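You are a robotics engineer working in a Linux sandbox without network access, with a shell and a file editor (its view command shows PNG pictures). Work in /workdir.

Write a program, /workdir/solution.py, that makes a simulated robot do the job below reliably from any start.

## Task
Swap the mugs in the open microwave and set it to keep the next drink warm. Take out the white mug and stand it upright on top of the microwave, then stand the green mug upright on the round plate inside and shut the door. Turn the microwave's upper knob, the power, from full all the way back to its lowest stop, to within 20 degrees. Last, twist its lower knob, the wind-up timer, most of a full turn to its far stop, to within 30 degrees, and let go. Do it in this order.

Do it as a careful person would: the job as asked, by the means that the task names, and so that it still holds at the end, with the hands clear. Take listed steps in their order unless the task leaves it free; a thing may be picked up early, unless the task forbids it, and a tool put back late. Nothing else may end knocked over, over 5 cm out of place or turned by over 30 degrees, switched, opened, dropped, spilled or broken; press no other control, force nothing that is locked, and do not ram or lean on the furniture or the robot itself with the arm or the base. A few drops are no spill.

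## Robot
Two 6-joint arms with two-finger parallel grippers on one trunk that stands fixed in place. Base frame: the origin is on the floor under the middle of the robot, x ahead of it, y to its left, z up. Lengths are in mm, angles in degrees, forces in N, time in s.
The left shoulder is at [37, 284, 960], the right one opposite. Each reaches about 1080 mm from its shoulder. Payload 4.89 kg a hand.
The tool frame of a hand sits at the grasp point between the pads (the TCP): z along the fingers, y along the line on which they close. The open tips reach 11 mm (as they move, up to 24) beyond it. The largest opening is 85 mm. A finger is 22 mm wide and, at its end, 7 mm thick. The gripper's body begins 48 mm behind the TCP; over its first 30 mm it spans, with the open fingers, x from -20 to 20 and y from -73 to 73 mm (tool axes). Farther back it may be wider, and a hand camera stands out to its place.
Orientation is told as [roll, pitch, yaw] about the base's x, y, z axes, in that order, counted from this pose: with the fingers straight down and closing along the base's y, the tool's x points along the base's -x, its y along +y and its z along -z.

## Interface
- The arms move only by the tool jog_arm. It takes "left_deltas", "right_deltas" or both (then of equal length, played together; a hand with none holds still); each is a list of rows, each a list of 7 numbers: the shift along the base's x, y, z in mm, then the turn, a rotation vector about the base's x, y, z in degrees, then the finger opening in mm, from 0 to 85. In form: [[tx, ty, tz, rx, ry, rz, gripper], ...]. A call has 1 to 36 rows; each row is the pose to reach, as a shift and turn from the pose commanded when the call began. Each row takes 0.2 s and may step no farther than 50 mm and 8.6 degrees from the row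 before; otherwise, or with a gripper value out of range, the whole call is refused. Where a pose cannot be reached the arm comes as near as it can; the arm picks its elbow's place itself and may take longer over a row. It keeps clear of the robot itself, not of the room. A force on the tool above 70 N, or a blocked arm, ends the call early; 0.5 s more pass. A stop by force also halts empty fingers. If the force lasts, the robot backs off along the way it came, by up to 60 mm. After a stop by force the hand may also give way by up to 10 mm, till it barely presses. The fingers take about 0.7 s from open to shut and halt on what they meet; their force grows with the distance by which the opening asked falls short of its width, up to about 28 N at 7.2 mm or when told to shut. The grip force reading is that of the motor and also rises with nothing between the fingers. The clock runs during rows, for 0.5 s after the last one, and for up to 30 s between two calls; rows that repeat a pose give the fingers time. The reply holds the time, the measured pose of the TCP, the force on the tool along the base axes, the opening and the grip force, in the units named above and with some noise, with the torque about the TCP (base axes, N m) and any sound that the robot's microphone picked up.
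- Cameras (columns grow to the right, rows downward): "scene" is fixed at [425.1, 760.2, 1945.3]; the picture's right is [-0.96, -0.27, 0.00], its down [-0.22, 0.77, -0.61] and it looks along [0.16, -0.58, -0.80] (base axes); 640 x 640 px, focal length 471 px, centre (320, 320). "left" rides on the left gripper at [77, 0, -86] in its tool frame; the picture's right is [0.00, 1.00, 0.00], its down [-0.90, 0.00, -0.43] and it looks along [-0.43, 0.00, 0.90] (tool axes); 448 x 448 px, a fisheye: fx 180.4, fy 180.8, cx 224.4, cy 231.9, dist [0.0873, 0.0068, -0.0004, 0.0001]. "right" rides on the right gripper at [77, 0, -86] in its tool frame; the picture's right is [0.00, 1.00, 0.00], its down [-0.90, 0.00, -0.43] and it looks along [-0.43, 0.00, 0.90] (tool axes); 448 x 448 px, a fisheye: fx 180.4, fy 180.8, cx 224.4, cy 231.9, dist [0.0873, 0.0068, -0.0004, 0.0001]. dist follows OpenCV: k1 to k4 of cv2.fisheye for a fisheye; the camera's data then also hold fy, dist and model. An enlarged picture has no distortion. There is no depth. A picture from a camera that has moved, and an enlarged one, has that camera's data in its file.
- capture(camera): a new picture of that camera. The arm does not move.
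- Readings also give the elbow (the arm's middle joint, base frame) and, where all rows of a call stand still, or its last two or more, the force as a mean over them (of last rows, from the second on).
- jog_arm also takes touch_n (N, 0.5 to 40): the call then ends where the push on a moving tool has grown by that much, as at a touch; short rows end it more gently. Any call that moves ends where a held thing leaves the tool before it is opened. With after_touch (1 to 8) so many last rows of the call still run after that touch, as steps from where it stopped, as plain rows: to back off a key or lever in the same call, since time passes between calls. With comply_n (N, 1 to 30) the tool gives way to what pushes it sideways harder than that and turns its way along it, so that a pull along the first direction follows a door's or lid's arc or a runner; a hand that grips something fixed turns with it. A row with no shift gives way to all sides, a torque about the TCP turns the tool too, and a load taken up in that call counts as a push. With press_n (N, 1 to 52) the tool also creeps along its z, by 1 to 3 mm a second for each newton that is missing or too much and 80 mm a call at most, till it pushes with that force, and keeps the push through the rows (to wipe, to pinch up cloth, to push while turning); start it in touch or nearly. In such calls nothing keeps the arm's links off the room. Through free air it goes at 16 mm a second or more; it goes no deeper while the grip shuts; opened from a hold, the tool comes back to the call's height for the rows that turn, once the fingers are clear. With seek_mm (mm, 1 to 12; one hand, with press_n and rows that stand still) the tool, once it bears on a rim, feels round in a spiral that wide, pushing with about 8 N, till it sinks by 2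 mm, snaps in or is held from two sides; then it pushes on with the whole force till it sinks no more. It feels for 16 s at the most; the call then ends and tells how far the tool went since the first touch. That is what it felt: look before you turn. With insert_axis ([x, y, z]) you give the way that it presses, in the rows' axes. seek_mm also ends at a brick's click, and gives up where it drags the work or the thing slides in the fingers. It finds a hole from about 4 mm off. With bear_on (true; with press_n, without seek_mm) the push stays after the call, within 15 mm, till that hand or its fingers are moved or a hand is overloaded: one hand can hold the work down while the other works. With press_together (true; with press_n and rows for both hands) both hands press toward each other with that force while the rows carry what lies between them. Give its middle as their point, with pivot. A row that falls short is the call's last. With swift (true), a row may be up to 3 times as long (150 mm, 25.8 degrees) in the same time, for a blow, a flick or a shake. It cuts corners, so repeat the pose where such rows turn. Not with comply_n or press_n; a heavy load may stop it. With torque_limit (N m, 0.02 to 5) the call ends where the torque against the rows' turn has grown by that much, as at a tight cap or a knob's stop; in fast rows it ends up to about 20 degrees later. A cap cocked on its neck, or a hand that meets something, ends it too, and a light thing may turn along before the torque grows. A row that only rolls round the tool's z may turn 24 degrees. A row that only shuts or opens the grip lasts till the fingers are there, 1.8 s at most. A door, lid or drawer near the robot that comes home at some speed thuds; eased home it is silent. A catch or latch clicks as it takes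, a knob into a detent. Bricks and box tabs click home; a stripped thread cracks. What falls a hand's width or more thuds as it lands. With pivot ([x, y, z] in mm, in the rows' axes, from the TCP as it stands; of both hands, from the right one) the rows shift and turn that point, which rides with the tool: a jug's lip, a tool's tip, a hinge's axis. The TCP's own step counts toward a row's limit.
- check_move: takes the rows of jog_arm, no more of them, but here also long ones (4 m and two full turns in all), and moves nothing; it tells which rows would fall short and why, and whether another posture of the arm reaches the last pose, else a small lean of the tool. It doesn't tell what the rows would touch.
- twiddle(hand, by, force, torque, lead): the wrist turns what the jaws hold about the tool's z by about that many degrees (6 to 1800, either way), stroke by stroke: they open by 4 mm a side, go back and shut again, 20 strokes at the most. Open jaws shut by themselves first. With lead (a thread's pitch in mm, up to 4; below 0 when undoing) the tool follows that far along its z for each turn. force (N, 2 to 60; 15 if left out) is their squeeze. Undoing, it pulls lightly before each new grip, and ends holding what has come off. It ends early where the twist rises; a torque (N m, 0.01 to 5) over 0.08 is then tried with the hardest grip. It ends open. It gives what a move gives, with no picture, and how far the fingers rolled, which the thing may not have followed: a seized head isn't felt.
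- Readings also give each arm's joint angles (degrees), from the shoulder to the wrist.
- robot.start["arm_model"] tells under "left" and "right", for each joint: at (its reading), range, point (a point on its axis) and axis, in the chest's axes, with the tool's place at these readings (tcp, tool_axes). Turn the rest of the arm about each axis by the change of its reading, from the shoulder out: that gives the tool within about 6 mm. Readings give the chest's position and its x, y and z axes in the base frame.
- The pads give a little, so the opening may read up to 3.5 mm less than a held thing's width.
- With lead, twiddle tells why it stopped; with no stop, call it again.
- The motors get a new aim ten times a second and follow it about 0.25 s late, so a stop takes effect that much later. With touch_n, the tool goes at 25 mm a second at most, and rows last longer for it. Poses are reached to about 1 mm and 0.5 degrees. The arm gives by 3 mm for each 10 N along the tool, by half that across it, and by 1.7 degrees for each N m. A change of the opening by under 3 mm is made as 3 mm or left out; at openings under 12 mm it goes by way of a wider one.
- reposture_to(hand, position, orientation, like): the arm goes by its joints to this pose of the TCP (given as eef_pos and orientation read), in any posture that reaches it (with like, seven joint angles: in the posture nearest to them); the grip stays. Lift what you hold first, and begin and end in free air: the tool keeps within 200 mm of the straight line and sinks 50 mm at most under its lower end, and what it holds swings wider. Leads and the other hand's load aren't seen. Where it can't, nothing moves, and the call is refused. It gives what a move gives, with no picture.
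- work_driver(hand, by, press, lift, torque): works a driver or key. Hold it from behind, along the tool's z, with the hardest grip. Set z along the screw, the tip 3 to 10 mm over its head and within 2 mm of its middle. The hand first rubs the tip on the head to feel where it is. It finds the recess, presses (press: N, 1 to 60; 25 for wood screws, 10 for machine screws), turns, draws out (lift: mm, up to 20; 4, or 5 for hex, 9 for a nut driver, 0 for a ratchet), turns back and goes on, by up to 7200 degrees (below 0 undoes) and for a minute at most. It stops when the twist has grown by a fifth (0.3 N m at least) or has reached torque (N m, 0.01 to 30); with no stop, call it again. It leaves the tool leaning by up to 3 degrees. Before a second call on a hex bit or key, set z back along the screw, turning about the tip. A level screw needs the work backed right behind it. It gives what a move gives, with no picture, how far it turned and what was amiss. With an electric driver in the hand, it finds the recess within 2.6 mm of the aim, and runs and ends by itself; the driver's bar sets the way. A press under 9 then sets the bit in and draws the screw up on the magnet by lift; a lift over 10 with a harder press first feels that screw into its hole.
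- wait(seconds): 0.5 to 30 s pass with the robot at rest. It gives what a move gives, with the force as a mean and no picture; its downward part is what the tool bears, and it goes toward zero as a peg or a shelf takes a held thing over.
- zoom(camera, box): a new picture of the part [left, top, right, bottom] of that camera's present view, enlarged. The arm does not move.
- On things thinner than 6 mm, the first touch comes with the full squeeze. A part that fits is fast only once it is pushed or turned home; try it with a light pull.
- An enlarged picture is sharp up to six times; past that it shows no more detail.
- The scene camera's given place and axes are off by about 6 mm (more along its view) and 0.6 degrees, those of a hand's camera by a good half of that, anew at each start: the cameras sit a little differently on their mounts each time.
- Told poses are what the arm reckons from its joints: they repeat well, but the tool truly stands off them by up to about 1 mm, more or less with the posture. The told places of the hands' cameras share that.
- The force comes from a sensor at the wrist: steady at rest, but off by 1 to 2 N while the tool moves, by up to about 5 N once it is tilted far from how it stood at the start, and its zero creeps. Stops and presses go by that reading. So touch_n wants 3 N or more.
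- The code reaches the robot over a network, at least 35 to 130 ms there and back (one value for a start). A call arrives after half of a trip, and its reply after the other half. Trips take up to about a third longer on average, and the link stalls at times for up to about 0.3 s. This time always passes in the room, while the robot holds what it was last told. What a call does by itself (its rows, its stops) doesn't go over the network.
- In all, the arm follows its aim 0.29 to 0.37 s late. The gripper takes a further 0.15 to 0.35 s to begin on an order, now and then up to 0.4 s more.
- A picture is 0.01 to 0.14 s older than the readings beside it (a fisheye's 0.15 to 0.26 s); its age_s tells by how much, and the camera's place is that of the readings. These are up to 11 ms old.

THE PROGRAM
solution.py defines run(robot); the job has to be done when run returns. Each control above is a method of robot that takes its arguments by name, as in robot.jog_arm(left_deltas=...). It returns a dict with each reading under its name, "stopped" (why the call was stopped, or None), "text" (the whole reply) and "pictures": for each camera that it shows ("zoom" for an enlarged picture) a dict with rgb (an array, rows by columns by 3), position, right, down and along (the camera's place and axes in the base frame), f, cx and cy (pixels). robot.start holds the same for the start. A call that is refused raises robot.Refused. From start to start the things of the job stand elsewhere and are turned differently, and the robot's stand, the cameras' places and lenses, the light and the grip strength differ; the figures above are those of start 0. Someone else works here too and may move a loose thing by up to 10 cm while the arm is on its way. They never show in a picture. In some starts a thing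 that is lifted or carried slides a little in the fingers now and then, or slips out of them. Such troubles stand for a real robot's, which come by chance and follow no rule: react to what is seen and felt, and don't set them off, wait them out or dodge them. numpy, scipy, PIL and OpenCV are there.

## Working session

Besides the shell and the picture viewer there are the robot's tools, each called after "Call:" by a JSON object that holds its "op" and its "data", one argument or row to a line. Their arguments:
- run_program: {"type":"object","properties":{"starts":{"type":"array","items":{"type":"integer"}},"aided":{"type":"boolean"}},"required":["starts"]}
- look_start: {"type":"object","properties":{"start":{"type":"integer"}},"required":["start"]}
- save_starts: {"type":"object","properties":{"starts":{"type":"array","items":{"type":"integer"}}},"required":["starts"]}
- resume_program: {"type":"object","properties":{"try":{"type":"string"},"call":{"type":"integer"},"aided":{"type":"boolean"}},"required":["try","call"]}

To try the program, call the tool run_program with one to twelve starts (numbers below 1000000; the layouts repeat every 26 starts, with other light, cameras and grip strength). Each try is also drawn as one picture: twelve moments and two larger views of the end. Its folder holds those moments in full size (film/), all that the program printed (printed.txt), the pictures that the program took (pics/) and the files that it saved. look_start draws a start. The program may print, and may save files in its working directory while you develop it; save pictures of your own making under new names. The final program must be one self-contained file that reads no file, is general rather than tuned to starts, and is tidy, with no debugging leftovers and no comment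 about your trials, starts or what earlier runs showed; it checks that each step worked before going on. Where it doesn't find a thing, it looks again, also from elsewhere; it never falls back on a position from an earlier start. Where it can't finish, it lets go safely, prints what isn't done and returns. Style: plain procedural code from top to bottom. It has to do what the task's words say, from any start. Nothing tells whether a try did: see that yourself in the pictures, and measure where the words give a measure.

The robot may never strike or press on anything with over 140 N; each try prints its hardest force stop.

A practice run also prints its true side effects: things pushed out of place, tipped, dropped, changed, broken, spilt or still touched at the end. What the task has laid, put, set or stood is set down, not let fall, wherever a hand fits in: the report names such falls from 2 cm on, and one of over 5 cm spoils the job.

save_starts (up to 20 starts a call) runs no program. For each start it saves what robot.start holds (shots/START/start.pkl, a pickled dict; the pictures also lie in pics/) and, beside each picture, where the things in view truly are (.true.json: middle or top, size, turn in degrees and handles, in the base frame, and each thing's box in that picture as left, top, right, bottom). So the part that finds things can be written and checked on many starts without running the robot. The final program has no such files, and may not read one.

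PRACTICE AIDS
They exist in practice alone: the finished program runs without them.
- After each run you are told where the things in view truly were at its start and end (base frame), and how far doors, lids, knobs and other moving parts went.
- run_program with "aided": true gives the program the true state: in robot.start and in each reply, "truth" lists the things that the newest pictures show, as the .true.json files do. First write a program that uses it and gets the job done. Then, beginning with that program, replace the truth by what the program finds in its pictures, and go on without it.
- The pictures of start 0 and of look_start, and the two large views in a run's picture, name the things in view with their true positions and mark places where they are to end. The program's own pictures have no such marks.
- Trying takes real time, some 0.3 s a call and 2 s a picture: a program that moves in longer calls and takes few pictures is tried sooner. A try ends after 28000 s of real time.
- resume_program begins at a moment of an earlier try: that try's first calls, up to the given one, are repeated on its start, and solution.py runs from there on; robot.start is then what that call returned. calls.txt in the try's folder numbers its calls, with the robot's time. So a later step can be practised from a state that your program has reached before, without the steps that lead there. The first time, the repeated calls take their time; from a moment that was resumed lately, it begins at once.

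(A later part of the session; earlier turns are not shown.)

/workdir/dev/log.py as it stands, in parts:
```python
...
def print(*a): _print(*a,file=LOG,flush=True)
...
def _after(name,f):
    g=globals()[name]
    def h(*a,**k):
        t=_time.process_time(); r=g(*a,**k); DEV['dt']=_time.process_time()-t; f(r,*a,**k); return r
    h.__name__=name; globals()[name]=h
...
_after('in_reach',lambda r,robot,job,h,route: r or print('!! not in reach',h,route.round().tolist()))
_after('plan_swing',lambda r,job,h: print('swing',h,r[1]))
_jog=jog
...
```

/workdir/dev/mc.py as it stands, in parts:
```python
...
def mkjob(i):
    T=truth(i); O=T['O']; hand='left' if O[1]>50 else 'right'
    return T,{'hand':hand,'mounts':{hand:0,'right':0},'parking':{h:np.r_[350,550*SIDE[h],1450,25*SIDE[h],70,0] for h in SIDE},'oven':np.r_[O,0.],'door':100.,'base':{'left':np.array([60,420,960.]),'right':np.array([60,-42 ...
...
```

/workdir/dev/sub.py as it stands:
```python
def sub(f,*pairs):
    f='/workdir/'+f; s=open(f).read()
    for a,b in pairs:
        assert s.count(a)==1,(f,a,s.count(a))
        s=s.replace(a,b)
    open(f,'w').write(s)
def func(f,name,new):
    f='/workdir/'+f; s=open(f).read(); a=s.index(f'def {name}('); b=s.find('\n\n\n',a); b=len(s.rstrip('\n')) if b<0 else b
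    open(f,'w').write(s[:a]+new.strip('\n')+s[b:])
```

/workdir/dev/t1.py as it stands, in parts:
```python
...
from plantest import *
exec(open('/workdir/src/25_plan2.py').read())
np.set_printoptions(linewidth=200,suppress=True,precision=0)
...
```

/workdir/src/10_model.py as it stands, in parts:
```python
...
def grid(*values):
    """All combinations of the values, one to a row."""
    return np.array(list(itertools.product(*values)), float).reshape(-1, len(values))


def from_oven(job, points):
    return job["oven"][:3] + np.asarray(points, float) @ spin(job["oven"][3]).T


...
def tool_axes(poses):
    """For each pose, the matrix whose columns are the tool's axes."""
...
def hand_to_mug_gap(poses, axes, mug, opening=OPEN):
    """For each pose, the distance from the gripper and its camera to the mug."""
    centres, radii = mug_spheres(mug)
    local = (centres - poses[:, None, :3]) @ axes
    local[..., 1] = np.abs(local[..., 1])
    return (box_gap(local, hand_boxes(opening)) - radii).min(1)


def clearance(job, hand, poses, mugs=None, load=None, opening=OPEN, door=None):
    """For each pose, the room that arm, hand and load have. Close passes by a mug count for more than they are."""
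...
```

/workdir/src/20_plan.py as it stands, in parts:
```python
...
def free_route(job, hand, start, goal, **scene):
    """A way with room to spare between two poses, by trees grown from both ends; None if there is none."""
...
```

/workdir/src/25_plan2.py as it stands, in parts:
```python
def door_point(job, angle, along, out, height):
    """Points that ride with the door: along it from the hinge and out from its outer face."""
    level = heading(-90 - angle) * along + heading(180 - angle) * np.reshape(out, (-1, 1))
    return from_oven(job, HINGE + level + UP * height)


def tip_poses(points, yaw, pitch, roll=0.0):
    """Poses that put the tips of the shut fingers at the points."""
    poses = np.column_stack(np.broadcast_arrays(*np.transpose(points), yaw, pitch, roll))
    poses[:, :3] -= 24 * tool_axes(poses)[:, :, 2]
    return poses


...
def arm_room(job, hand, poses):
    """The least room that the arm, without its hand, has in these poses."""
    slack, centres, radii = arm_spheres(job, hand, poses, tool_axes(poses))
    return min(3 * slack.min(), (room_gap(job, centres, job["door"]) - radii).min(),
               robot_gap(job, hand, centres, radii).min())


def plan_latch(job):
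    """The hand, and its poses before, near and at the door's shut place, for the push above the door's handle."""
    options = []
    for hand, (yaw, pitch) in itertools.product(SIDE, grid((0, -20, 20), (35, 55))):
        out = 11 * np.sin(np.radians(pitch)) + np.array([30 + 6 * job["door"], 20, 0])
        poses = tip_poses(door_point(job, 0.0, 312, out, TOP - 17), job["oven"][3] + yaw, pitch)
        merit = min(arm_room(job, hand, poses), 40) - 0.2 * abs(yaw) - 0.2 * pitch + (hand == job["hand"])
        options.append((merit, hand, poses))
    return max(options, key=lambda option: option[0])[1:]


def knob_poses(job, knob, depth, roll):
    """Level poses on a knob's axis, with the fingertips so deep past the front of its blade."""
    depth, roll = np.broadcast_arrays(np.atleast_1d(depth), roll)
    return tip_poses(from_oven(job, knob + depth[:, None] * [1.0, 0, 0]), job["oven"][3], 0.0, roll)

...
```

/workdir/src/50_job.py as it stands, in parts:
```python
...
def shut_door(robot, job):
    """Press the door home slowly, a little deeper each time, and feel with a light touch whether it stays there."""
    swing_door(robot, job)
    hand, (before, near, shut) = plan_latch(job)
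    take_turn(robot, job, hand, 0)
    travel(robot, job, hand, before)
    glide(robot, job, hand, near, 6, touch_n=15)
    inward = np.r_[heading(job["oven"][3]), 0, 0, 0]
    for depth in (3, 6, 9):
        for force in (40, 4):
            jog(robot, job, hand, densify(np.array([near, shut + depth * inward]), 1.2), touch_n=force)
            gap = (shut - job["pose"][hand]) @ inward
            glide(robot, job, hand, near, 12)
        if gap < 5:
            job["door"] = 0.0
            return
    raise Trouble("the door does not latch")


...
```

Call:
{"op": "resume_program", "data": {
  "try": "025_start43",
  "call": 145,
  "aided": true
}}

```text
start 43: the program ran to its end; ended at 314 s after 23 calls; force stops 1, the hardest at 70 N; side effects: micro door is still touched; picture: runs/027_start43/film.png
truly, at the start (base frame, mm): mug middle [821.0, 206.0, 1077.0], turned 87.0 degrees; microwave top top [848.0, 200.0, 1250.0], turned -90.0 degrees; mug middle [956.0, -209.0, 1025.0], turned -18.0 degrees; microwave plate top [834.0, 247.0, 1032.0], turned -90.0 degrees; microwave door middle [482.0, 444.0, 1121.0], turned to 100.0 degrees (shut 0.0, open 100.0); microwave power dial middle [640.0, 26.0, 1174.0], turned to 180.0 degrees (shut 0.0, open 180.0); microwave timer dial middle [640.0, 26.0, 1077.0], turned to 0.0 degrees (shut 0.0, open 300.0)
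truly, at the end (base frame, mm): mug middle [783.0, 221.0, 1295.0], turned 85.0 degrees; mug middle [822.0, 229.0, 1077.0], turned -85.0 degrees; microwave plate top [834.0, 247.0, 1032.0], turned -89.0 degrees; microwave door middle [668.0, 256.0, 1121.0], turned to -0.0 degrees (shut 0.0, open 100.0); microwave power dial middle [640.0, 26.0, 1174.0], turned to 180.0 degrees (shut 0.0, open 180.0); microwave timer dial middle [640.0, 26.0, 1077.0], turned to 0.0 degrees (shut 0.0, open 300.0); microwave turntable middle [834.0, 247.0, 1028.0], turned to 0.6 degrees (shut 0.0, open 90.0)
truly, parts that move: microwave door turns from 0 (shut) to 100 (open) degrees: 100 at the start, 0 to 100 on the way, -0 at the end; microwave power dial turns from 0 (shut) to 180 (open) degrees: 180 at the start, 180 to 180 on the way, 180 at the end; microwave timer dial turns from 0 (shut) to 300 (open) degrees: 0 at the start, 0 to 0 on the way, 0 at the end; microwave turntable turns from 0 (shut) to 90 (open) degrees: -0 at the start, -0 to 0.6 on the way, 0.6 at the end; radio volume knob turns from 0 (shut) to 270 (open) degrees: 0 at the start, 0 to 0 on the way, 0 at the end; radio tuning knob turns from 0 (shut) to 270 (open) degrees: 0 at the start, 0 to 0 on the way, 0 at the end
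time: 285.4
left_eef_pos: [607.5, 118.0, 1246.8]
left_orientation: [0.2, -54.9, -0.3]
left_contact_force: [-2.6, -2.1, -3.9]
left_moment: [0.11, -0.51, 0.25]
left_gripper_width: 0.0
left_grasp_force: 23.8
left_joint angles: [23.9, -0.4, 0.0, 102.0, 154.1, 109.3, 14.1]
left_elbow: [54.0, 415.0, 1385.0]
right_eef_pos: [349.6, -549.4, 1450.5]
right_orientation: [0.3, -19.8, -24.8]
right_contact_force
1 [1.2 0.3 0.1] [-2.7, -2.6, -4.3]  []
2 [ 2.1 -0.6  0.2] [-2.4, -1.4, -4.1]  []
3 [ 2.8  0.2 -1.1] [-3.1, -2.4, -4.0]  []
4 [4.5 0.5 0.1] [-2.6, -2.8, -4.0]  []
5 [ 5.3 -0.3  0.2] [-2.4, -2.5, -4.2]  []
6 [ 5.3 -0.3  0.2] [-2.4, -1.9, -3.7]  []
7 [7.  0.3 0.4] [-4.6, -2.0, -5.1]  []
8 [7.2 0.3 0.3] [-5.7, -2.6, -3.6]  []
9 [8.  0.1 0.2] [-9.6, 1.0, -3.8]  []
10 [8.8 0.1 0.4] [-13.2, 1.2, -5.0]  []
11 [9.4 0.1 0.3] [-17.1, 1.2, -3.5]  []
12 [10.3  0.1  0.2] [-20.4, 1.1, -4.0]  []
13 [20.1 -0.5 -2.6] [-2.5, -2.7, -4.0] stopped in row 3 (left hand): the force on the tool passed its limit at 70 N (the readings are from after the stop); the commanded pose is now the measured one ['heard: click']
14 [13.8 -0.4  0.3] [-2.1, -2.1, -4.7]  []
15 [14.3  0.7  0.3] [-1.3, -1.8, -5.1]  []
16 [16.5  0.   0.5] [-2.2, -1.4, -4.9]  []
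17 [16.4  0.2 -0.9] [-2.1, -1.6, -4.4]  []
18 [18.9 -0.2  0.4] [-1.8, -2.7, -5.3]  []
19 [18.8 -0.2  0.4] [-2.2, -3.1, -4.9]  []
20 [20.  -0.2 -0.5] [-2.1, -3.1, -5.1]  []
21 [20.3  0.3  0.5] [-4.2, -2.8, -5.9]  []
22 [20.3  0.3  0.5] [-9.0, -1.5, -5.3]  []
23 [20.3  0.2  0.6] [-15.7, 0.7, -5.2]  []
```

```bash
cd /workdir && export OMP_NUM_THREADS=1 OPENBLAS_NUM_THREADS=1 && cat > /tmp/e.py <<'E'
exec(open('/workdir/dev/sub.py').read())
func('src/25_plan2.py','plan_latch','''
def plan_latch(job):
    """The hand, and its poses before, near and at the door's shut place, for the push above the door's handle.

    The arm is stiffer across the tool than along it, so steep fingers spring less when the catch gives.
    """
    options = []
    for hand, (yaw, pitch) in itertools.product(SIDE, grid((0, -20, 20), (75, 65, 55, 35))):
        out = 11 * np.sin(np.radians(pitch)) + np.array([30 + 6 * job["door"], 20, 0])
        poses = tip_poses(door_point(job, 0.0, 312, out, TOP - 17), job["oven"][3] + yaw, pitch)
        past_mug = hand_to_mug_gap(poses, tool_axes(poses), job["mugs"]["white"], 0.0).min()
        merit = min(arm_room(job, hand, poses), past_mug, 25) - 0.2 * abs(yaw) + 0.3 * pitch + (hand == job["hand"])
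        options.append((merit, hand, poses))
    return max(options, key=lambda option: option[0])[1:]
''')
sub('src/50_job.py',("for depth in (3, 6, 9):","for depth in (2, 5, 8):"))
sub('dev/log.py',("_after('plan_swing',","_after('plan_latch',lambda r,job: print('latch',r[0],r[1][0]))\n_after('plan_swing',"))
E
python /tmp/e.py; cat > dev/d11.py <<'E'
import sys; sys.argv=['x']
exec(open('/workdir/dev/mc.py').read().split("if __name__")[0])
np.set_printoptions(precision=0,suppress=True,linewidth=200)
for lay in (0,1,4,5,7,10,11,22,25):
  for w in ([70,-47,270,-90],[70,-150,270,180]):
    T,job=mkjob(lay); job['door']=8.
    if lay==10: job["parking"]["left"] = np.r_[job["base"]["left"] + [-130, -150, 500], -90, 90, 0]
    job['mugs']={'white':np.r_[from_oven(job,w[:3]),w[3]],'green':np.r_[from_oven(job,[133,0,52]),100]}
    h,P=plan_latch(job); print(lay,w,h,P[0],round(arm_room(job,h,P)),hand_to_mug_gap(P,tool_axes(P),job['mugs']['white'],0.),clearance(job,h,P[:1],opening=0.),free_route(job,h,job['parking'][h],P[0],opening=0.) is not None)
E
python dev/d11.py; python dev/build.py dev/log.py
```

```text
0 [70, -47, 270, -90] left [ 559.  116. 1256.    0.   75.    0.] 88 [141.  88.  69.] [19.] True
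0 [70, -150, 270, 180] left [ 559.  116. 1256.    0.   75.    0.] 88 [96. 45. 29.] [19.] True
1 [70, -47, 270, -90] left [ 559.  316. 1256.    0.   75.    0.] 88 [141.  88.  69.] [19.] True
1 [70, -150, 270, 180] left [ 559.  316. 1256.    0.   75.    0.] 88 [96. 45. 29.] [19.] True
4 [70, -47, 270, -90] left [ 409.  166. 1256.    0.   75.    0.] 88 [141.  88.  69.] [19.] True
4 [70, -150, 270, 180] left [ 409.  166. 1256.    0.   75.    0.] 88 [96. 45. 29.] [19.] True
5 [70, -47, 270, -90] right [ 459. -384. 1256.    0.   75.    0.] 88 [141.  88.  69.] [19.] True
5 [70, -150, 270, 180] right [ 459. -384. 1256.    0.   75.    0.] 88 [96. 45. 29.] [19.] True
7 [70, -47, 270, -90] left [ 609.  366. 1256.    0.   75.    0.] 88 [141.  88.  69.] [19.] True
7 [70, -150, 270, 180] left [ 609.  366. 1256.    0.   75.    0.] 88 [96. 45. 29.] [19.] True
10 [70, -47, 270, -90] left [ 359.  216. 1256.    0.   75.    0.] 88 [141.  88.  69.] [19.] True
10 [70, -150, 270, 180] left [ 359.  216. 1256.    0.   75.    0.] 88 [96. 45. 29.] [19.] True
11 [70, -47, 270, -90] right [ 508. -234. 1256.    0.   75.    0.] 88 [141.  88.  69.] [19.] True
11 [70, -150, 270, 180] right [ 508. -234. 1256.    0.   75.    0.] 88 [96. 45. 29.] [19.] True
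22 [70, -47, 270, -90] left [ 609.  266. 1256.    0.   75.    0.] 88 [141.  88.  69.] [19.] True
22 [70, -150, 270, 180] left [ 609.  266. 1256.    0.   75.    0.] 88 [96. 45. 29.] [19.] True
25 [70, -47, 270, -90] left [ 459.  216. 1256.    0.   75.    0.] 88 [141.  88.  69.] [19.] True
25 [70, -150, 270, 180] left [ 459.  216. 1256.    0.   75.    0.] 88 [96. 45. 29.] [19.] True
```

Call:
{"op": "run_program", "data": {
  "starts": [43,36,51,62,77,56,59,64,53,58,74,60],
  "aided": true
}}

```text
start 43: the program ran to its end; ended at 416 s after 235 calls; force stops 0; side effects: none; picture: runs/028_start43/film.png
truly, at the start (base frame, mm): mug middle [821.0, 206.0, 1077.0], turned 87.0 degrees; microwave top top [848.0, 200.0, 1250.0], turned -90.0 degrees; mug middle [956.0, -209.0, 1025.0], turned -18.0 degrees; microwave plate top [834.0, 247.0, 1032.0], turned -90.0 degrees; microwave door middle [482.0, 444.0, 1121.0], turned to 100.0 degrees (shut 0.0, open 100.0); microwave power dial middle [640.0, 26.0, 1174.0], turned to 180.0 degrees (shut 0.0, open 180.0); microwave timer dial middle [640.0, 26.0, 1077.0], turned to 0.0 degrees (shut 0.0, open 300.0)
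truly, at the end (base frame, mm): mug middle [782.0, 220.0, 1295.0], turned 86.0 degrees; mug middle [854.0, 246.0, 1077.0], turned 40.0 degrees; microwave door middle [668.0, 256.0, 1121.0], turned to 0.0 degrees (shut 0.0, open 100.0); microwave power dial middle [640.0, 26.0, 1174.0], turned to 0.0 degrees (shut 0.0, open 180.0); microwave timer dial middle [640.0, 26.0, 1077.0], turned to 297.9 degrees (shut 0.0, open 300.0)
truly, parts that move: microwave door turns from 0 (shut) to 100 (open) degrees: 100 at the start, -0 to 100 on the way, 0 at the end; microwave power dial turns from 0 (shut) to 180 (open) degrees: 180 at the start, -0 to 180 on the way, 0 at the end; microwave timer dial turns from 0 (shut) to 300 (open) degrees: 0 at the start, 0 to 300 on the way, 297.9 at the end; microwave turntable turns from 0 (shut) to 90 (open) degrees: -0 at the start, -0 to 1354.5 on the way, 1354.5 at the end; radio volume knob turns from 0 (shut) to 270 (open) degrees: 0 at the start, 0 to 0 on the way, 0 at the end; radio tuning knob turns from 0 (shut) to 270 (open) degrees: 0 at the start, 0 to 0 on the way, 0 at the end

start 36: the program ran to its end; ended at 590 s after 334 calls; force stops 0; side effects: none; picture: runs/028_start36/film.png
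truly, at the start (base frame, mm): mug middle [590.0, 348.0, 1077.0], turned 34.0 degrees; microwave top top [648.0, 300.0, 1250.0], turned -90.0 degrees; mug middle [612.0, -83.0, 1025.0], turned 37.0 degrees; microwave plate top [634.0, 348.0, 1032.0], turned -90.0 degrees; microwave door middle [282.0, 544.0, 1121.0], turned to 100.0 degrees (shut 0.0, open 100.0); microwave power dial middle [440.0, 127.0, 1174.0], turned to 180.0 degrees (shut 0.0, open 180.0); microwave timer dial middle [440.0, 127.0, 1077.0], turned to 0.0 degrees (shut 0.0, open 300.0); mug middle [624.0, -337.0, 1025.0], turned -110.0 degrees; bread roll middle [573.0, -510.0, 1007.0]; radio tuning knob middle [911.0, -269.0, 1036.0], turned to 0.0 degrees (shut 0.0, open 270.0); radio volume knob middle [911.0, -222.0, 1036.0], turned to 0.0 degrees (shut 0.0, open 270.0)
truly, at the end (base frame, mm): mug middle [583.0, 282.0, 1295.0], turned -83.0 degrees; mug middle [657.0, 358.0, 1077.0], turned -4.0 degrees; microwave door middle [468.0, 356.0, 1121.0], turned to 0.0 degrees (shut 0.0, open 100.0); microwave power dial middle [440.0, 127.0, 1174.0], turned to 0.0 degrees (shut 0.0, open 180.0); microwave timer dial middle [440.0, 127.0, 1077.0], turned to 297.7 degrees (shut 0.0, open 300.0)
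truly, parts that move: microwave door turns from 0 (shut) to 100 (open) degrees: 100 at the start, -0 to 100 on the way, 0 at the end; microwave power dial turns from 0 (shut) to 180 (open) degrees: 180 at the start, 0 to 180 on the way, 0 at the end; microwave timer dial turns from 0 (shut) to 300 (open) degrees: 0 at the start, 0 to 300 on the way, 297.7 at the end; radio tuning knob turns from 0 (shut) to 270 (open) degrees: 0 at the start, 0 to 0 on the way, 0 at the end; radio volume knob turns from 0 (shut) to 270 (open) degrees: 0 at the start, 0 to 0 on the way, 0 at the end; microwave turntable turns from 0 (shut) to 90 (open) degrees: -0 at the start, -0.2 to 1442.3 on the way, 1442.3 at the end
0, 0.0], [229.0, 294.0, 1316.0, 47.0, 71.0, 0.0], [-14.0, 190.0, 1365.0, -3.0, 77.0, 0.0], [-70.
!! not in reach left [[283.0, 516.0, 1308.0, 91.0, 44.0, 0.0], [186.0, 269.0, 1485.0, 25.0, 56.0, 0.0], [-33.0, 254.0, 1457.0, -21.0, 77.0, 0.0], [-70
!! not in reach left [[283.0, 516.0, 1308.0, 91.0, 44.0, 0.0], [252.0, 322.0, 1429.0, 46.0, 59.0, 0.0], [75.0, 214.0, 1477.0, 6.0, 68.0, 0.0], [-82.0,
!! not in reach left [[283.0, 516.0, 1308.0, 91.0, 44.0, 0.0], [273.0, 494.0, 1333.0, 79.0, 49.0, 0.0], [238.0, 352.0, 1239.0, 61.0, 58.0, 0.0], [132.
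!! not in reach left [[283.0, 516.0, 1308.0, 91.0, 44.0, 0.0], [297.0, 370.0, 1385.0, 42.0, 84.0, 0.0], [202.0, 122.0, 1426.0, -38.0, 60.0, 0.0], [-12

start 51: the program ran to its end; ended at 471 s after 280 calls; force stops 0; side effects: none; picture: runs/028_start51/film.png
truly, at the start (base frame, mm): mug middle [711.0, 396.0, 1077.0], turned -131.0 degrees; microwave top top [748.0, 300.0, 1250.0], turned -90.0 degrees; mug middle [600.0, -89.0, 1025.0], turned -130.0 degrees; microwave plate top [734.0, 348.0, 1032.0], turned -90.0 degrees; microwave door middle [382.0, 544.0, 1121.0], turned to 100.0 degrees (shut 0.0, open 100.0); microwave power dial middle [540.0, 127.0, 1174.0], turned to 180.0 degrees (shut 0.0, open 180.0); microwave timer dial middle [540.0, 127.0, 1077.0], turned to 0.0 degrees (shut 0.0, open 300.0); mug middle [724.0, -337.0, 1025.0], turned -110.0 degrees; bread roll middle [673.0, -510.0, 1007.0]
truly, at the end (base frame, mm): mug middle [649.0, 276.0, 1295.0], turned -88.0 degrees; microwave top top [748.0, 300.0, 1250.0], turned -90.0 degrees; mug middle [741.0, 370.0, 1077.0], turned 107.0 degrees; microwave door middle [568.0, 356.0, 1121.0], turned to 0.0 degrees (shut 0.0, open 100.0); microwave power dial middle [540.0, 127.0, 1174.0], turned to 0.0 degrees (shut 0.0, open 180.0); microwave timer dial middle [540.0, 127.0, 1077.0], turned to 297.9 degrees (shut 0.0, open 300.0)
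truly, parts that move: microwave door turns from 0 (shut) to 100 (open) degrees: 100 at the start, -0 to 100 on the way, 0 at the end; microwave power dial turns from 0 (shut) to 180 (open) degrees: 180 at the start, -0 to 180 on the way, 0 at the end; microwave timer dial turns from 0 (shut) to 300 (open) degrees: 0 at the start, 0 to 300 on the way, 297.9 at the end; microwave turntable turns from 0 (shut) to 90 (open) degrees: 0 at the start, 0 to 1460.4 on the way, 1460.4 at the end; radio volume knob turns from 0 (shut) to 270 (open) degrees: 0 at the start, 0 to 0 on the way, 0 at the end; radio tuning knob turns from 0 (shut) to 270 (open) degrees: 0 at the start, 0 to 0 on the way, 0 at the end

start 62: the program ran to its end; ended at 560 s after 324 calls; force stops 0; side effects: none; picture: runs/028_start62/film.png
truly, at the start (base frame, mm): mug middle [590.0, 348.0, 1077.0], turned 34.0 degrees; microwave top top [648.0, 300.0, 1250.0], turned -90.0 degrees; mug middle [612.0, -83.0, 1025.0], turned 37.0 degrees; microwave plate top [634.0, 348.0, 1032.0], turned -90.0 degrees; microwave door middle [282.0, 544.0, 1121.0], turned to 100.0 degrees (shut 0.0, open 100.0); microwave power dial middle [440.0, 127.0, 1174.0], turned to 180.0 degrees (shut 0.0, open 180.0); microwave timer dial middle [440.0, 127.0, 1077.0], turned to 0.0 degrees (shut 0.0, open 300.0); mug middle [624.0, -337.0, 1025.0], turned -110.0 degrees; bread roll middle [573.0, -510.0, 1007.0]; radio tuning knob middle [911.0, -269.0, 1036.0], turned to 0.0 degrees (shut 0.0, open 270.0); radio volume knob middle [911.0, -222.0, 1036.0], turned to 0.0 degrees (shut 0.0, open 270.0)
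truly, at the end (base frame, mm): mug middle [549.0, 319.0, 1295.0], turned 105.0 degrees; mug middle [648.0, 326.0, 1077.0], turned -83.0 degrees; microwave plate top [634.0, 348.0, 1032.0], turned 81.0 degrees; microwave door middle [468.0, 356.0, 1121.0], turned to 0.0 degrees (shut 0.0, open 100.0); microwave power dial middle [440.0, 127.0, 1174.0], turned to 0.0 degrees (shut 0.0, open 180.0); microwave timer dial middle [440.0, 127.0, 1077.0], turned to 297.7 degrees (shut 0.0, open 300.0)
truly, parts that move: microwave door turns from 0 (shut) to 100 (open) degrees: 100 at the start, -0 to 100 on the way, 0 at the end; microwave power dial turns from 0 (shut) to 180 (open) degrees: 180 at the start, -0 to 180 on the way, 0 at the end; microwave timer dial turns from 0 (shut) to 300 (open) degrees: 0 at the start, 0 to 300 on the way, 297.7 at the end; radio tuning knob turns from 0 (shut) to 270 (open) degrees: 0 at the start, 0 to 0 on the way, 0 at the end; radio volume knob turns from 0 (shut) to 270 (open) degrees: 0 at the start, 0 to 0 on the way, 0 at the end; microwave turntable turns from 0 (shut) to 90 (open) degrees: -0 at the start, -0.4 to 1362.8 on the way, 1362.8 at the end
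0, 0.0], [228.0, 293.0, 1317.0, 48.0, 71.0, 0.0], [-14.0, 190.0, 1365.0, -3.0, 77.0, 0.0], [-70.
!! not in reach left [[282.0, 516.0, 1309.0, 91.0, 44.0, 0.0], [198.0, 236.0, 1529.0, 24.0, 51.0, 0.0], [-29.0, 254.0, 1461.0, -31.0, 80.0, 0.0], [-70
!! not in reach left [[282.0, 516.0, 1309.0, 91.0, 44.0, 0.0], [251.0, 323.0, 1429.0, 46.0, 59.0, 0.0], [74.0, 217.0, 1478.0, 5.0, 68.0, 0.0], [-82.0,
!! not in reach left [[282.0, 516.0, 1309.0, 91.0, 44.0, 0.0], [272.0, 493.0, 1333.0, 79.0, 49.0, 0.0], [267.0, 383.0, 1251.0, 72.0, 59.0, 0.0], [131.
!! not in reach left [[282.0, 516.0, 1309.0, 91.0, 44.0, 0.0], [296.0, 370.0, 1385.0, 42.0, 84.0, 0.0], [201.0, 121.0, 1426.0, -38.0, 60.0, 0.0], [-12

start 77: the program ran to its end; ended at 444 s after 253 calls; force stops 0; side effects: none; picture: runs/028_start77/film.png
truly, at the start (base frame, mm): mug middle [711.0, 396.0, 1077.0], turned -131.0 degrees; microwave top top [748.0, 300.0, 1250.0], turned -90.0 degrees; mug middle [600.0, -89.0, 1025.0], turned -130.0 degrees; microwave plate top [734.0, 348.0, 1032.0], turned -90.0 degrees; microwave door middle [382.0, 544.0, 1121.0], turned to 100.0 degrees (shut 0.0, open 100.0); microwave power dial middle [540.0, 127.0, 1174.0], turned to 180.0 degrees (shut 0.0, open 180.0); microwave timer dial middle [540.0, 127.0, 1077.0], turned to 0.0 degrees (shut 0.0, open 300.0); mug middle [724.0, -337.0, 1025.0], turned -110.0 degrees; bread roll middle [673.0, -510.0, 1007.0]
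truly, at the end (base frame, mm): mug middle [656.0, 284.0, 1295.0], turned -88.0 degrees; microwave top top [748.0, 300.0, 1250.0], turned -90.0 degrees; mug middle [713.0, 348.0, 1077.0], turned -143.0 degrees; microwave door middle [568.0, 356.0, 1121.0], turned to 0.0 degrees (shut 0.0, open 100.0); microwave power dial middle [540.0, 127.0, 1174.0], turned to 0.0 degrees (shut 0.0, open 180.0); microwave timer dial middle [540.0, 127.0, 1077.0], turned to 297.9 degrees (shut 0.0, open 300.0)
truly, parts that move: microwave door turns from 0 (shut) to 100 (open) degrees: 100 at the start, -0 to 100 on the way, 0 at the end; microwave power dial turns from 0 (shut) to 180 (open) degrees: 180 at the start, -0 to 180 on the way, 0 at the end; microwave timer dial turns from 0 (shut) to 300 (open) degrees: 0 at the start, 0 to 300 on the way, 297.9 at the end; microwave turntable turns from 0 (shut) to 90 (open) degrees: 0 at the start, -0.4 to 1558.8 on the way, 1558.8 at the end; radio volume knob turns from 0 (shut) to 270 (open) degrees: 0 at the start, 0 to 0 on the way, 0 at the end; radio tuning knob turns from 0 (shut) to 270 (open) degrees: 0 at the start, 0 to 0 on the way, 0 at the end

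start 56: the program ran to its end; ended at 429 s after 252 calls; force stops 0; side effects: none; picture: runs/028_start56/film.png
truly, at the start (base frame, mm): mug middle [627.0, 314.0, 1077.0], turned -172.0 degrees; microwave top top [698.0, 250.0, 1250.0], turned -90.0 degrees; mug middle [551.0, -121.0, 1025.0], turned -95.0 degrees; microwave plate top [684.0, 297.0, 1032.0], turned -90.0 degrees; microwave door middle [333.0, 494.0, 1121.0], turned to 100.0 degrees (shut 0.0, open 100.0); microwave power dial middle [490.0, 76.0, 1174.0], turned to 180.0 degrees (shut 0.0, open 180.0); microwave timer dial middle [490.0, 76.0, 1077.0], turned to 0.0 degrees (shut 0.0, open 300.0)
truly, at the end (base frame, mm): mug middle [631.0, 269.0, 1295.0], turned 97.0 degrees; microwave top top [698.0, 250.0, 1250.0], turned -90.0 degrees; mug middle [703.0, 306.0, 1077.0], turned 58.0 degrees; microwave door middle [518.0, 306.0, 1121.0], turned to 0.0 degrees (shut 0.0, open 100.0); microwave power dial middle [490.0, 76.0, 1174.0], turned to 0.0 degrees (shut 0.0, open 180.0); microwave timer dial middle [490.0, 76.0, 1077.0], turned to 297.9 degrees (shut 0.0, open 300.0)
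truly, parts that move: microwave door turns from 0 (shut) to 100 (open) degrees: 100 at the start, -0 to 100 on the way, 0 at the end; microwave power dial turns from 0 (shut) to 180 (open) degrees: 180 at the start, 0 to 180 on the way, 0 at the end; microwave timer dial turns from 0 (shut) to 300 (open) degrees: 0 at the start, 0 to 300 on the way, 297.9 at the end; microwave turntable turns from 0 (shut) to 90 (open) degrees: 0 at the start, 0 to 1389.4 on the way, 1389.4 at the end; radio volume knob turns from 0 (shut) to 270 (open) degrees: 0 at the start, 0 to 0 on the way, 0 at the end

start 59: the program ran to its end; ended at 472 s after 266 calls; force stops 0; side effects: none; picture: runs/028_start59/film.png
truly, at the start (base frame, mm): mug middle [886.0, 526.0, 1077.0], turned -17.0 degrees; microwave top top [898.0, 450.0, 1250.0], turned -90.0 degrees; mug middle [972.0, -36.0, 1025.0], turned 167.0 degrees; microwave plate top [884.0, 497.0, 1032.0], turned -90.0 degrees; microwave door middle [532.0, 694.0, 1121.0], turned to 100.0 degrees (shut 0.0, open 100.0); microwave power dial middle [690.0, 276.0, 1174.0], turned to 180.0 degrees (shut 0.0, open 180.0); microwave timer dial middle [690.0, 276.0, 1077.0], turned to 0.0 degrees (shut 0.0, open 300.0); bread roll middle [823.0, -360.0, 1007.0]; mug middle [874.0, -187.0, 1025.0], turned -110.0 degrees
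truly, at the end (base frame, mm): mug middle [835.0, 432.0, 1295.0], turned -81.0 degrees; mug middle [898.0, 520.0, 1077.0], turned 87.0 degrees; microwave door middle [718.0, 506.0, 1121.0], turned to 0.0 degrees (shut 0.0, open 100.0); microwave power dial middle [690.0, 276.0, 1174.0], turned to 0.0 degrees (shut 0.0, open 180.0); microwave timer dial middle [690.0, 276.0, 1077.0], turned to 297.8 degrees (shut 0.0, open 300.0)
truly, parts that move: microwave door turns from 0 (shut) to 100 (open) degrees: 100 at the start, -0 to 100 on the way, 0 at the end; microwave power dial turns from 0 (shut) to 180 (open) degrees: 180 at the start, -0 to 180 on the way, 0 at the end; microwave timer dial turns from 0 (shut) to 300 (open) degrees: 0 at the start, 0 to 300 on the way, 297.8 at the end; microwave turntable turns from 0 (shut) to 90 (open) degrees: -0 at the start, -0.2 to 1435.6 on the way, 1435.6 at the end; radio volume knob turns from 0 (shut) to 270 (open) degrees: 0 at the start, 0 to 0 on the way, 0 at the end; radio tuning knob turns from 0 (shut) to 270 (open) degrees: 0 at the start, 0 to 0 on the way, 0 at the end

start 64: the program ran to its end; ended at 481 s after 279 calls; force stops 0; side effects: none; picture: runs/028_start64/film.png
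truly, at the start (base frame, mm): mug middle [797.0, -74.0, 1077.0], turned -156.0 degrees; microwave top top [797.0, -150.0, 1250.0], turned -90.0 degrees; mug middle [833.0, -451.0, 1025.0], turned -5.0 degrees; microwave plate top [783.0, -103.0, 1032.0], turned -90.0 degrees; microwave door middle [432.0, 94.0, 1121.0], turned to 100.0 degrees (shut 0.0, open 100.0); microwave power dial middle [590.0, -324.0, 1174.0], turned to 180.0 degrees (shut 0.0, open 180.0); microwave timer dial middle [590.0, -324.0, 1077.0], turned to 0.0 degrees (shut 0.0, open 300.0)
truly, at the end (base frame, mm): mug middle [700.0, -167.0, 1295.0], turned -109.0 degrees; microwave top top [797.0, -150.0, 1250.0], turned -90.0 degrees; mug middle [761.0, -88.0, 1077.0], turned 170.0 degrees; microwave door middle [618.0, -94.0, 1121.0], turned to 0.0 degrees (shut 0.0, open 100.0); microwave power dial middle [590.0, -324.0, 1174.0], turned to 0.0 degrees (shut 0.0, open 180.0); microwave timer dial middle [590.0, -324.0, 1077.0], turned to 297.8 degrees (shut 0.0, open 300.0)
truly, parts that move: microwave door turns from 0 (shut) to 100 (open) degrees: 100 at the start, -0 to 100 on the way, 0 at the end; microwave power dial turns from 0 (shut) to 180 (open) degrees: 180 at the start, 0 to 180 on the way, 0 at the end; microwave timer dial turns from 0 (shut) to 300 (open) degrees: 0 at the start, 0 to 300 on the way, 297.8 at the end; microwave turntable turns from 0 (shut) to 90 (open) degrees: 0 at the start, -0.2 to 1536.3 on the way, 1536.3 at the end; radio volume knob turns from 0 (shut) to 270 (open) degrees: 0 at the start, 0 to 0 on the way, 0 at the end; radio tuning knob turns from 0 (shut) to 270 (open) degrees: 0 at the start, 0 to 0 on the way, 0 at the end

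start 53: the program ran to its end; ended at 486 s after 293 calls; force stops 0; side effects: none; picture: runs/028_start53/film.png
truly, at the start (base frame, mm): mug middle [879.0, 499.0, 1077.0], turned 5.0 degrees; microwave top top [848.0, 400.0, 1250.0], turned -90.0 degrees; mug middle [888.0, 23.0, 1025.0], turned -98.0 degrees; microwave plate top [834.0, 447.0, 1032.0], turned -90.0 degrees; microwave door middle [482.0, 644.0, 1121.0], turned to 100.0 degrees (shut 0.0, open 100.0); microwave power dial middle [640.0, 226.0, 1174.0], turned to 180.0 degrees (shut 0.0, open 180.0); microwave timer dial middle [640.0, 226.0, 1077.0], turned to 0.0 degrees (shut 0.0, open 300.0); bread roll middle [773.0, -410.0, 1007.0]; mug middle [824.0, -237.0, 1025.0], turned -110.0 degrees
truly, at the end (base frame, mm): mug middle [766.0, 386.0, 1295.0], turned -61.0 degrees; mug middle [848.0, 431.0, 1077.0], turned -18.0 degrees; microwave door middle [668.0, 456.0, 1121.0], turned to 0.0 degrees (shut 0.0, open 100.0); microwave power dial middle [640.0, 226.0, 1174.0], turned to 0.0 degrees (shut 0.0, open 180.0); microwave timer dial middle [640.0, 226.0, 1077.0], turned to 298.0 degrees (shut 0.0, open 300.0)
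truly, parts that move: microwave door turns from 0 (shut) to 100 (open) degrees: 100 at the start, -0 to 100 on the way, 0 at the end; microwave power dial turns from 0 (shut) to 180 (open) degrees: 180 at the start, -0 to 180 on the way, 0 at the end; microwave timer dial turns from 0 (shut) to 300 (open) degrees: 0 at the start, 0 to 300 on the way, 298 at the end; microwave turntable turns from 0 (shut) to 90 (open) degrees: -0 at the start, -0.2 to 1354.1 on the way, 1354.1 at the end; radio volume knob turns from 0 (shut) to 270 (open) degrees: 0 at the start, 0 to 0 on the way, 0 at the end; radio tuning knob turns from 0 (shut) to 270 (open) degrees: 0 at the start, 0 to 0 on the way, 0 at the end

start 58: the program ran to its end; ended at 497 s after 290 calls; force stops 0; side effects: none; picture: runs/028_start58/film.png
truly, at the start (base frame, mm): mug middle [775.0, 459.0, 1077.0], turned 18.0 degrees; microwave top top [848.0, 400.0, 1250.0], turned -90.0 degrees; mug middle [805.0, -37.0, 1025.0], turned 14.0 degrees; microwave door middle [482.0, 644.0, 1121.0], turned to 100.0 degrees (shut 0.0, open 100.0); microwave power dial middle [640.0, 226.0, 1174.0], turned to 180.0 degrees (shut 0.0, open 180.0); microwave timer dial middle [640.0, 226.0, 1077.0], turned to 0.0 degrees (shut 0.0, open 300.0); bread roll middle [773.0, -410.0, 1007.0]; mug middle [824.0, -237.0, 1025.0], turned -110.0 degrees
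truly, at the end (base frame, mm): mug middle [783.0, 383.0, 1295.0], turned -80.0 degrees; mug middle [860.0, 446.0, 1077.0], turned -36.0 degrees; microwave door middle [668.0, 456.0, 1121.0], turned to 0.0 degrees (shut 0.0, open 100.0); microwave power dial middle [640.0, 226.0, 1174.0], turned to 0.0 degrees (shut 0.0, open 180.0); microwave timer dial middle [640.0, 226.0, 1077.0], turned to 298.0 degrees (shut 0.0, open 300.0)
truly, parts that move: microwave door turns from 0 (shut) to 100 (open) degrees: 100 at the start, -0 to 100 on the way, 0 at the end; microwave power dial turns from 0 (shut) to 180 (open) degrees: 180 at the start, 0 to 180 on the way, 0 at the end; microwave timer dial turns from 0 (shut) to 300 (open) degrees: 0 at the start, 0 to 300 on the way, 298 at the end; microwave turntable turns from 0 (shut) to 90 (open) degrees: -0 at the start, -1.2 to 1505 on the way, 1505 at the end; radio volume knob turns from 0 (shut) to 270 (open) degrees: 0 at the start, 0 to 0 on the way, 0 at the end; radio tuning knob turns from 0 (shut) to 270 (open) degrees: 0 at the start, 0 to 0 on the way, 0 at the end

start 74: the program ran to its end; ended at 487 s after 265 calls; force stops 0; side effects: none; picture: runs/028_start74/film.png
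truly, at the start (base frame, mm): mug middle [905.0, 469.0, 1077.0], turned -11.0 degrees; microwave top top [898.0, 350.0, 1250.0], turned -90.0 degrees; mug middle [951.0, 15.0, 1025.0], turned -47.0 degrees; microwave plate top [884.0, 397.0, 1032.0], turned -90.0 degrees; microwave door middle [533.0, 594.0, 1121.0], turned to 100.0 degrees (shut 0.0, open 100.0); microwave power dial middle [691.0, 176.0, 1174.0], turned to 180.0 degrees (shut 0.0, open 180.0); microwave timer dial middle [691.0, 176.0, 1077.0], turned to 0.0 degrees (shut 0.0, open 300.0)
truly, at the end (base frame, mm): mug middle [835.0, 333.0, 1295.0], turned -86.0 degrees; microwave top top [898.0, 350.0, 1250.0], turned -90.0 degrees; mug middle [877.0, 378.0, 1077.0], turned -68.0 degrees; microwave door middle [718.0, 406.0, 1121.0], turned to -0.0 degrees (shut 0.0, open 100.0); microwave power dial middle [691.0, 176.0, 1174.0], turned to 0.0 degrees (shut 0.0, open 180.0); microwave timer dial middle [691.0, 176.0, 1077.0], turned to 297.7 degrees (shut 0.0, open 300.0)
truly, parts that move: microwave door turns from 0 (shut) to 100 (open) degrees: 100 at the start, -0 to 100 on the way, -0 at the end; microwave power dial turns from 0 (shut) to 180 (open) degrees: 180 at the start, 0 to 180 on the way, 0 at the end; microwave timer dial turns from 0 (shut) to 300 (open) degrees: 0 at the start, 0 to 300 on the way, 297.7 at the end; microwave turntable turns from 0 (shut) to 90 (open) degrees: -0 at the start, -0.8 to 1552.5 on the way, 1552.5 at the end; radio volume knob turns from 0 (shut) to 270 (open) degrees: 0 at the start, 0 to 0 on the way, 0 at the end; radio tuning knob turns from 0 (shut) to 270 (open) degrees: 0 at the start, 0 to 0 on the way, 0 at the end

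start 60: the program ran to its end; ended at 425 s after 235 calls; force stops 0; side effects: none; picture: runs/028_start60/film.png
truly, at the start (base frame, mm): mug middle [634.0, 243.0, 1077.0], turned -81.0 degrees; microwave top top [698.0, 250.0, 1250.0], turned -90.0 degrees; mug middle [897.0, -204.0, 1025.0], turned -74.0 degrees; microwave plate top [684.0, 298.0, 1032.0], turned -90.0 degrees; microwave door middle [332.0, 494.0, 1121.0], turned to 100.0 degrees (shut 0.0, open 100.0); microwave power dial middle [490.0, 77.0, 1174.0], turned to 180.0 degrees (shut 0.0, open 180.0); microwave timer dial middle [490.0, 77.0, 1077.0], turned to 0.0 degrees (shut 0.0, open 300.0); mug middle [674.0, -387.0, 1025.0], turned -110.0 degrees; bread roll middle [623.0, -560.0, 1007.0]
truly, at the end (base frame, mm): mug middle [608.0, 234.0, 1295.0], turned -80.0 degrees; microwave top top [698.0, 250.0, 1250.0], turned -90.0 degrees; mug middle [688.0, 328.0, 1077.0], turned 128.0 degrees; microwave plate top [684.0, 298.0, 1032.0], turned 116.0 degrees; microwave door middle [518.0, 306.0, 1121.0], turned to 0.0 degrees (shut 0.0, open 100.0); microwave power dial middle [490.0, 77.0, 1174.0], turned to 0.0 degrees (shut 0.0, open 180.0); microwave timer dial middle [490.0, 77.0, 1077.0], turned to 297.9 degrees (shut 0.0, open 300.0)
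truly, parts that move: microwave door turns from 0 (shut) to 100 (open) degrees: 100 at the start, -0 to 100 on the way, 0 at the end; microwave power dial turns from 0 (shut) to 180 (open) degrees: 180 at the start, 0 to 180 on the way, 0 at the end; microwave timer dial turns from 0 (shut) to 300 (open) degrees: 0 at the start, 0 to 300 on the way, 297.9 at the end; microwave turntable turns from 0 (shut) to 90 (open) degrees: 0 at the start, -0.5 to 1449.6 on the way, 1449.6 at the end; radio volume knob turns from 0 (shut) to 270 (open) degrees: 0 at the start, 0 to 0 on the way, 0 at the end; radio tuning knob turns from 0 (shut) to 270 (open) degrees: 0 at the start, 0 to 0 on the way, 0 at the end
```

```bash
cd /workdir; grep -H "!!" runs/028*/log.txt | sed 's/runs.028_//; s/.log.txt//' | cut -c1-330; echo; sed -n '/^swing/,/pointer/p' runs/028_start36/log.txt | grep -v '!!' | cut -c1-200; grep -h "shut_door" runs/028*/log.txt | cut -c1-120
```

```text
start36:!! not in reach left [[283.0, 516.0, 1308.0, 91.0, 44.0, 0.0], [228.0, 248.0, 1328.0, 20.0, 45.0, 0.0], [-49.0, 208.0, 1422.0, -35.0, 76.0, 0.0], [-70.0, 270.0, 1460.0, -90.0, 90.0, 0.0]]
start36:!! not in reach left [[283.0, 516.0, 1308.0, 91.0, 44.0, 0.0], [229.0, 294.0, 1316.0, 47.0, 71.0, 0.0], [-14.0, 190.0, 1365.0, -3.0, 77.0, 0.0], [-70.0, 270.0, 1460.0, -90.0, 90.0, 0.0]]
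start36:!! not in reach left [[283.0, 516.0, 1308.0, 91.0, 44.0, 0.0], [186.0, 269.0, 1485.0, 25.0, 56.0, 0.0], [-33.0, 254.0, 1457.0, -21.0, 77.0, 0.0], [-70.0, 270.0, 1460.0, -90.0, 90.0, 0.0]]
start36:!! not in reach left [[283.0, 516.0, 1308.0, 91.0, 44.0, 0.0], [252.0, 322.0, 1429.0, 46.0, 59.0, 0.0], [75.0, 214.0, 1477.0, 6.0, 68.0, 0.0], [-82.0, 263.0, 1453.0, -49.0, 83.0, 0.0], [-73.0, 268.0, 1458.0, -80.0, 88.0, 0.0], [-70.0, 270.0, 1460.0, -90.0, 90.0, 0.0]]
start36:!! not in reach left [[283.0, 516.0, 1308.0, 91.0, 44.0, 0.0], [273.0, 494.0, 1333.0, 79.0, 49.0, 0.0], [238.0, 352.0, 1239.0, 61.0, 58.0, 0.0], [132.0, 271.0, 1252.0, 30.0, 61.0, 0.0], [-52.0, 217.0, 1411.0, -24.0, 84.0, 0.0], [-70.0, 270.0, 1460.0, -90.0, 90.0, 0.0]]
start36:!! not in reach left [[283.0, 516.0, 1308.0, 91.0, 44.0, 0.0], [297.0, 370.0, 1385.0, 42.0, 84.0, 0.0], [202.0, 122.0, 1426.0, -38.0, 60.0, 0.0], [-120.0, 255.0, 1398.0, -36.0, 74.0, 0.0], [-70.0, 270.0, 1460.0, -90.0, 90.0, 0.0]]
start62:!! not in reach left [[282.0, 516.0, 1309.0, 91.0, 44.0, 0.0], [226.0, 247.0, 1328.0, 20.0, 45.0, 0.0], [-49.0, 208.0, 1422.0, -35.0, 76.0, 0.0], [-70.0, 270.0, 1460.0, -90.0, 90.0, 0.0]]
start62:!! not in reach left [[282.0, 516.0, 1309.0, 91.0, 44.0, 0.0], [228.0, 293.0, 1317.0, 48.0, 71.0, 0.0], [-14.0, 190.0, 1365.0, -3.0, 77.0, 0.0], [-70.0, 270.0, 1460.0, -90.0, 90.0, 0.0]]
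start62:!! not in reach left [[282.0, 516.0, 1309.0, 91.0, 44.0, 0.0], [198.0, 236.0, 1529.0, 24.0, 51.0, 0.0], [-29.0, 254.0, 1461.0, -31.0, 80.0, 0.0], [-70.0, 270.0, 1460.0, -90.0, 90.0, 0.0]]
start62:!! not in reach left [[282.0, 516.0, 1309.0, 91.0, 44.0, 0.0], [251.0, 323.0, 1429.0, 46.0, 59.0, 0.0], [74.0, 217.0, 1478.0, 5.0, 68.0, 0.0], [-82.0, 263.0, 1453.0, -49.0, 83.0, 0.0], [-73.0, 268.0, 1458.0, -80.0, 88.0, 0.0], [-70.0, 270.0, 1460.0, -90.0, 90.0, 0.0]]
start62:!! not in reach left [[282.0, 516.0, 1309.0, 91.0, 44.0, 0.0], [272.0, 493.0, 1333.0, 79.0, 49.0, 0.0], [267.0, 383.0, 1251.0, 72.0, 59.0, 0.0], [131.0, 271.0, 1252.0, 30.0, 61.0, 0.0], [-53.0, 217.0, 1411.0, -24.0, 84.0, 0.0], [-70.0, 270.0, 1460.0, -90.0, 90.0, 0.0]]
start62:!! not in reach left [[282.0, 516.0, 1309.0, 91.0, 44.0, 0.0], [296.0, 370.0, 1385.0, 42.0, 84.0, 0.0], [201.0, 121.0, 1426.0, -38.0, 60.0, 0.0], [-126.0, 252.0, 1398.0, -37.0, 74.0, 0.0], [-70.0, 270.0, 1460.0, -90.0, 90.0, 0.0]]

swing left 86.0
swing right 8.0
latch left [ 359.7  217.8 1255.8   -0.1   75.     0. ]
450s left shut_door [40] roll 0 [ -49.3 -131.3  276.1] F [-5.8, 0.2, 0.6] w 0.0  ['heard: click']
456s left shut_door [4] roll 0 [ -49.7 -130.7  276. ] F [0.4, 0.2, -0.1] w 0.0 stopped in row 20 (left hand): the force on the to 
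pointer 180.0 []
450s left shut_door [40] roll 0 [ -49.3 -131.3  276.1] F [-5.8, 0.2, 0.6] w 0.0  ['heard: click']
456s left shut_door [4] roll 0 [ -49.7 -130.7  276. ] F [0.4, 0.2, -0.1] w 0.0 stopped in row 20 (left hand): the force 
290s left shut_door [40] roll 0 [ -48.8 -131.1  276.2] F [-9.7, -0.3, -1.0] w 0.0  ['heard: click']
296s left shut_door [4] roll 0 [ -49.3 -130.2  275.9] F [-1.8, -1.6, -0.1] w 0.0 stopped in row 20 (left hand): the forc
340s left shut_door [40] roll 0 [ -49.5 -130.5  276. ] F [-7.4, 0.1, -0.1] w 0.0  ['heard: click']
346s left shut_door [4] roll 0 [ -49.4 -130.7  276.8] F [-0.3, 0.1, 1.1] w 0.0 stopped in row 20 (left hand): the force 
360s left shut_door [40] roll 0 [ -51.4 -131.3  276.2] F [-12.6, 0.0, 0.6] w 0.0  ['heard: click']
366s left shut_door [4] roll 0 [ -51.3 -130.8  276.6] F [-0.5, -0.1, 0.9] w 0.0 stopped in row 19 (left hand): the force
301s left shut_door [40] roll 0 [ -48.4 -130.7  276.4] F [-5.0, 0.8, -1.1] w 0.0  ['heard: click']
307s left shut_door [4] roll 0 [ -48.8 -131.2  276.5] F [-0.7, -0.2, -0.9] w 0.0 stopped in row 20 (left hand): the forc
366s left shut_door [40] roll 0 [ -47.  -131.3  276.6] F [-3.1, -0.1, 0.5] w 0.0  ['heard: click']
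341s left shut_door [40] roll 0 [ -48.6 -131.3  276.5] F [-3.7, -0.3, 0.3] w 0.0  ['heard: click']
348s left shut_door [4] roll 0 [ -48.7 -131.1  276.1] F [-0.4, -0.2, 0.2] w 0.0 stopped in row 20 (left hand): the force
294s left shut_door [40] roll 0 [ -48.4 -131.3  276. ] F [-5.6, 0.8, -0.6] w 0.0  ['heard: click']
300s left shut_door [4] roll 0 [ -48.6 -130.4  277.3] F [-1.4, 0.4, -0.7] w 0.0 stopped in row 20 (left hand): the force
425s left shut_door [40] roll 0 [ -48.1 -130.8  276.1] F [-5.6, -1.6, 0.2] w 0.0  ['heard: click']
431s left shut_door [4] roll 0 [ -48.5 -131.3  275.8] F [-1.0, -1.6, -0.7] w 0.0 stopped in row 20 (left hand): the forc
347s right shut_door [40] roll 0 [ -49.8 -131.   276.5] F [-8.1, 1.8, 0.0] w 0.0  ['heard: click']
353s right shut_door [4] roll 0 [ -49.8 -131.1  276.2] F [-1.1, 0.2, -0.3] w 0.0 stopped in row 20 (right hand): the for
347s left shut_door [40] roll 0 [ -50.2 -131.1  276.1] F [-11.1, 1.0, 0.9] w 0.0  ['heard: click']
353s left shut_door [4] roll 0 [ -50.4 -130.8  276.1] F [-0.8, 0.8, 0.6] w 0.0 stopped in row 20 (left hand): the force 
311s left shut_door [40] roll 0 [ -50.9 -131.2  275.9] F [-11.3, 0.1, 0.9] w 0.0  ['heard: click']
317s left shut_door [4] roll 0 [ -51.3 -130.6  276.4] F [-1.1, 0.2, 1.0] w 0.0 stopped in row 20 (left hand): the force 
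```

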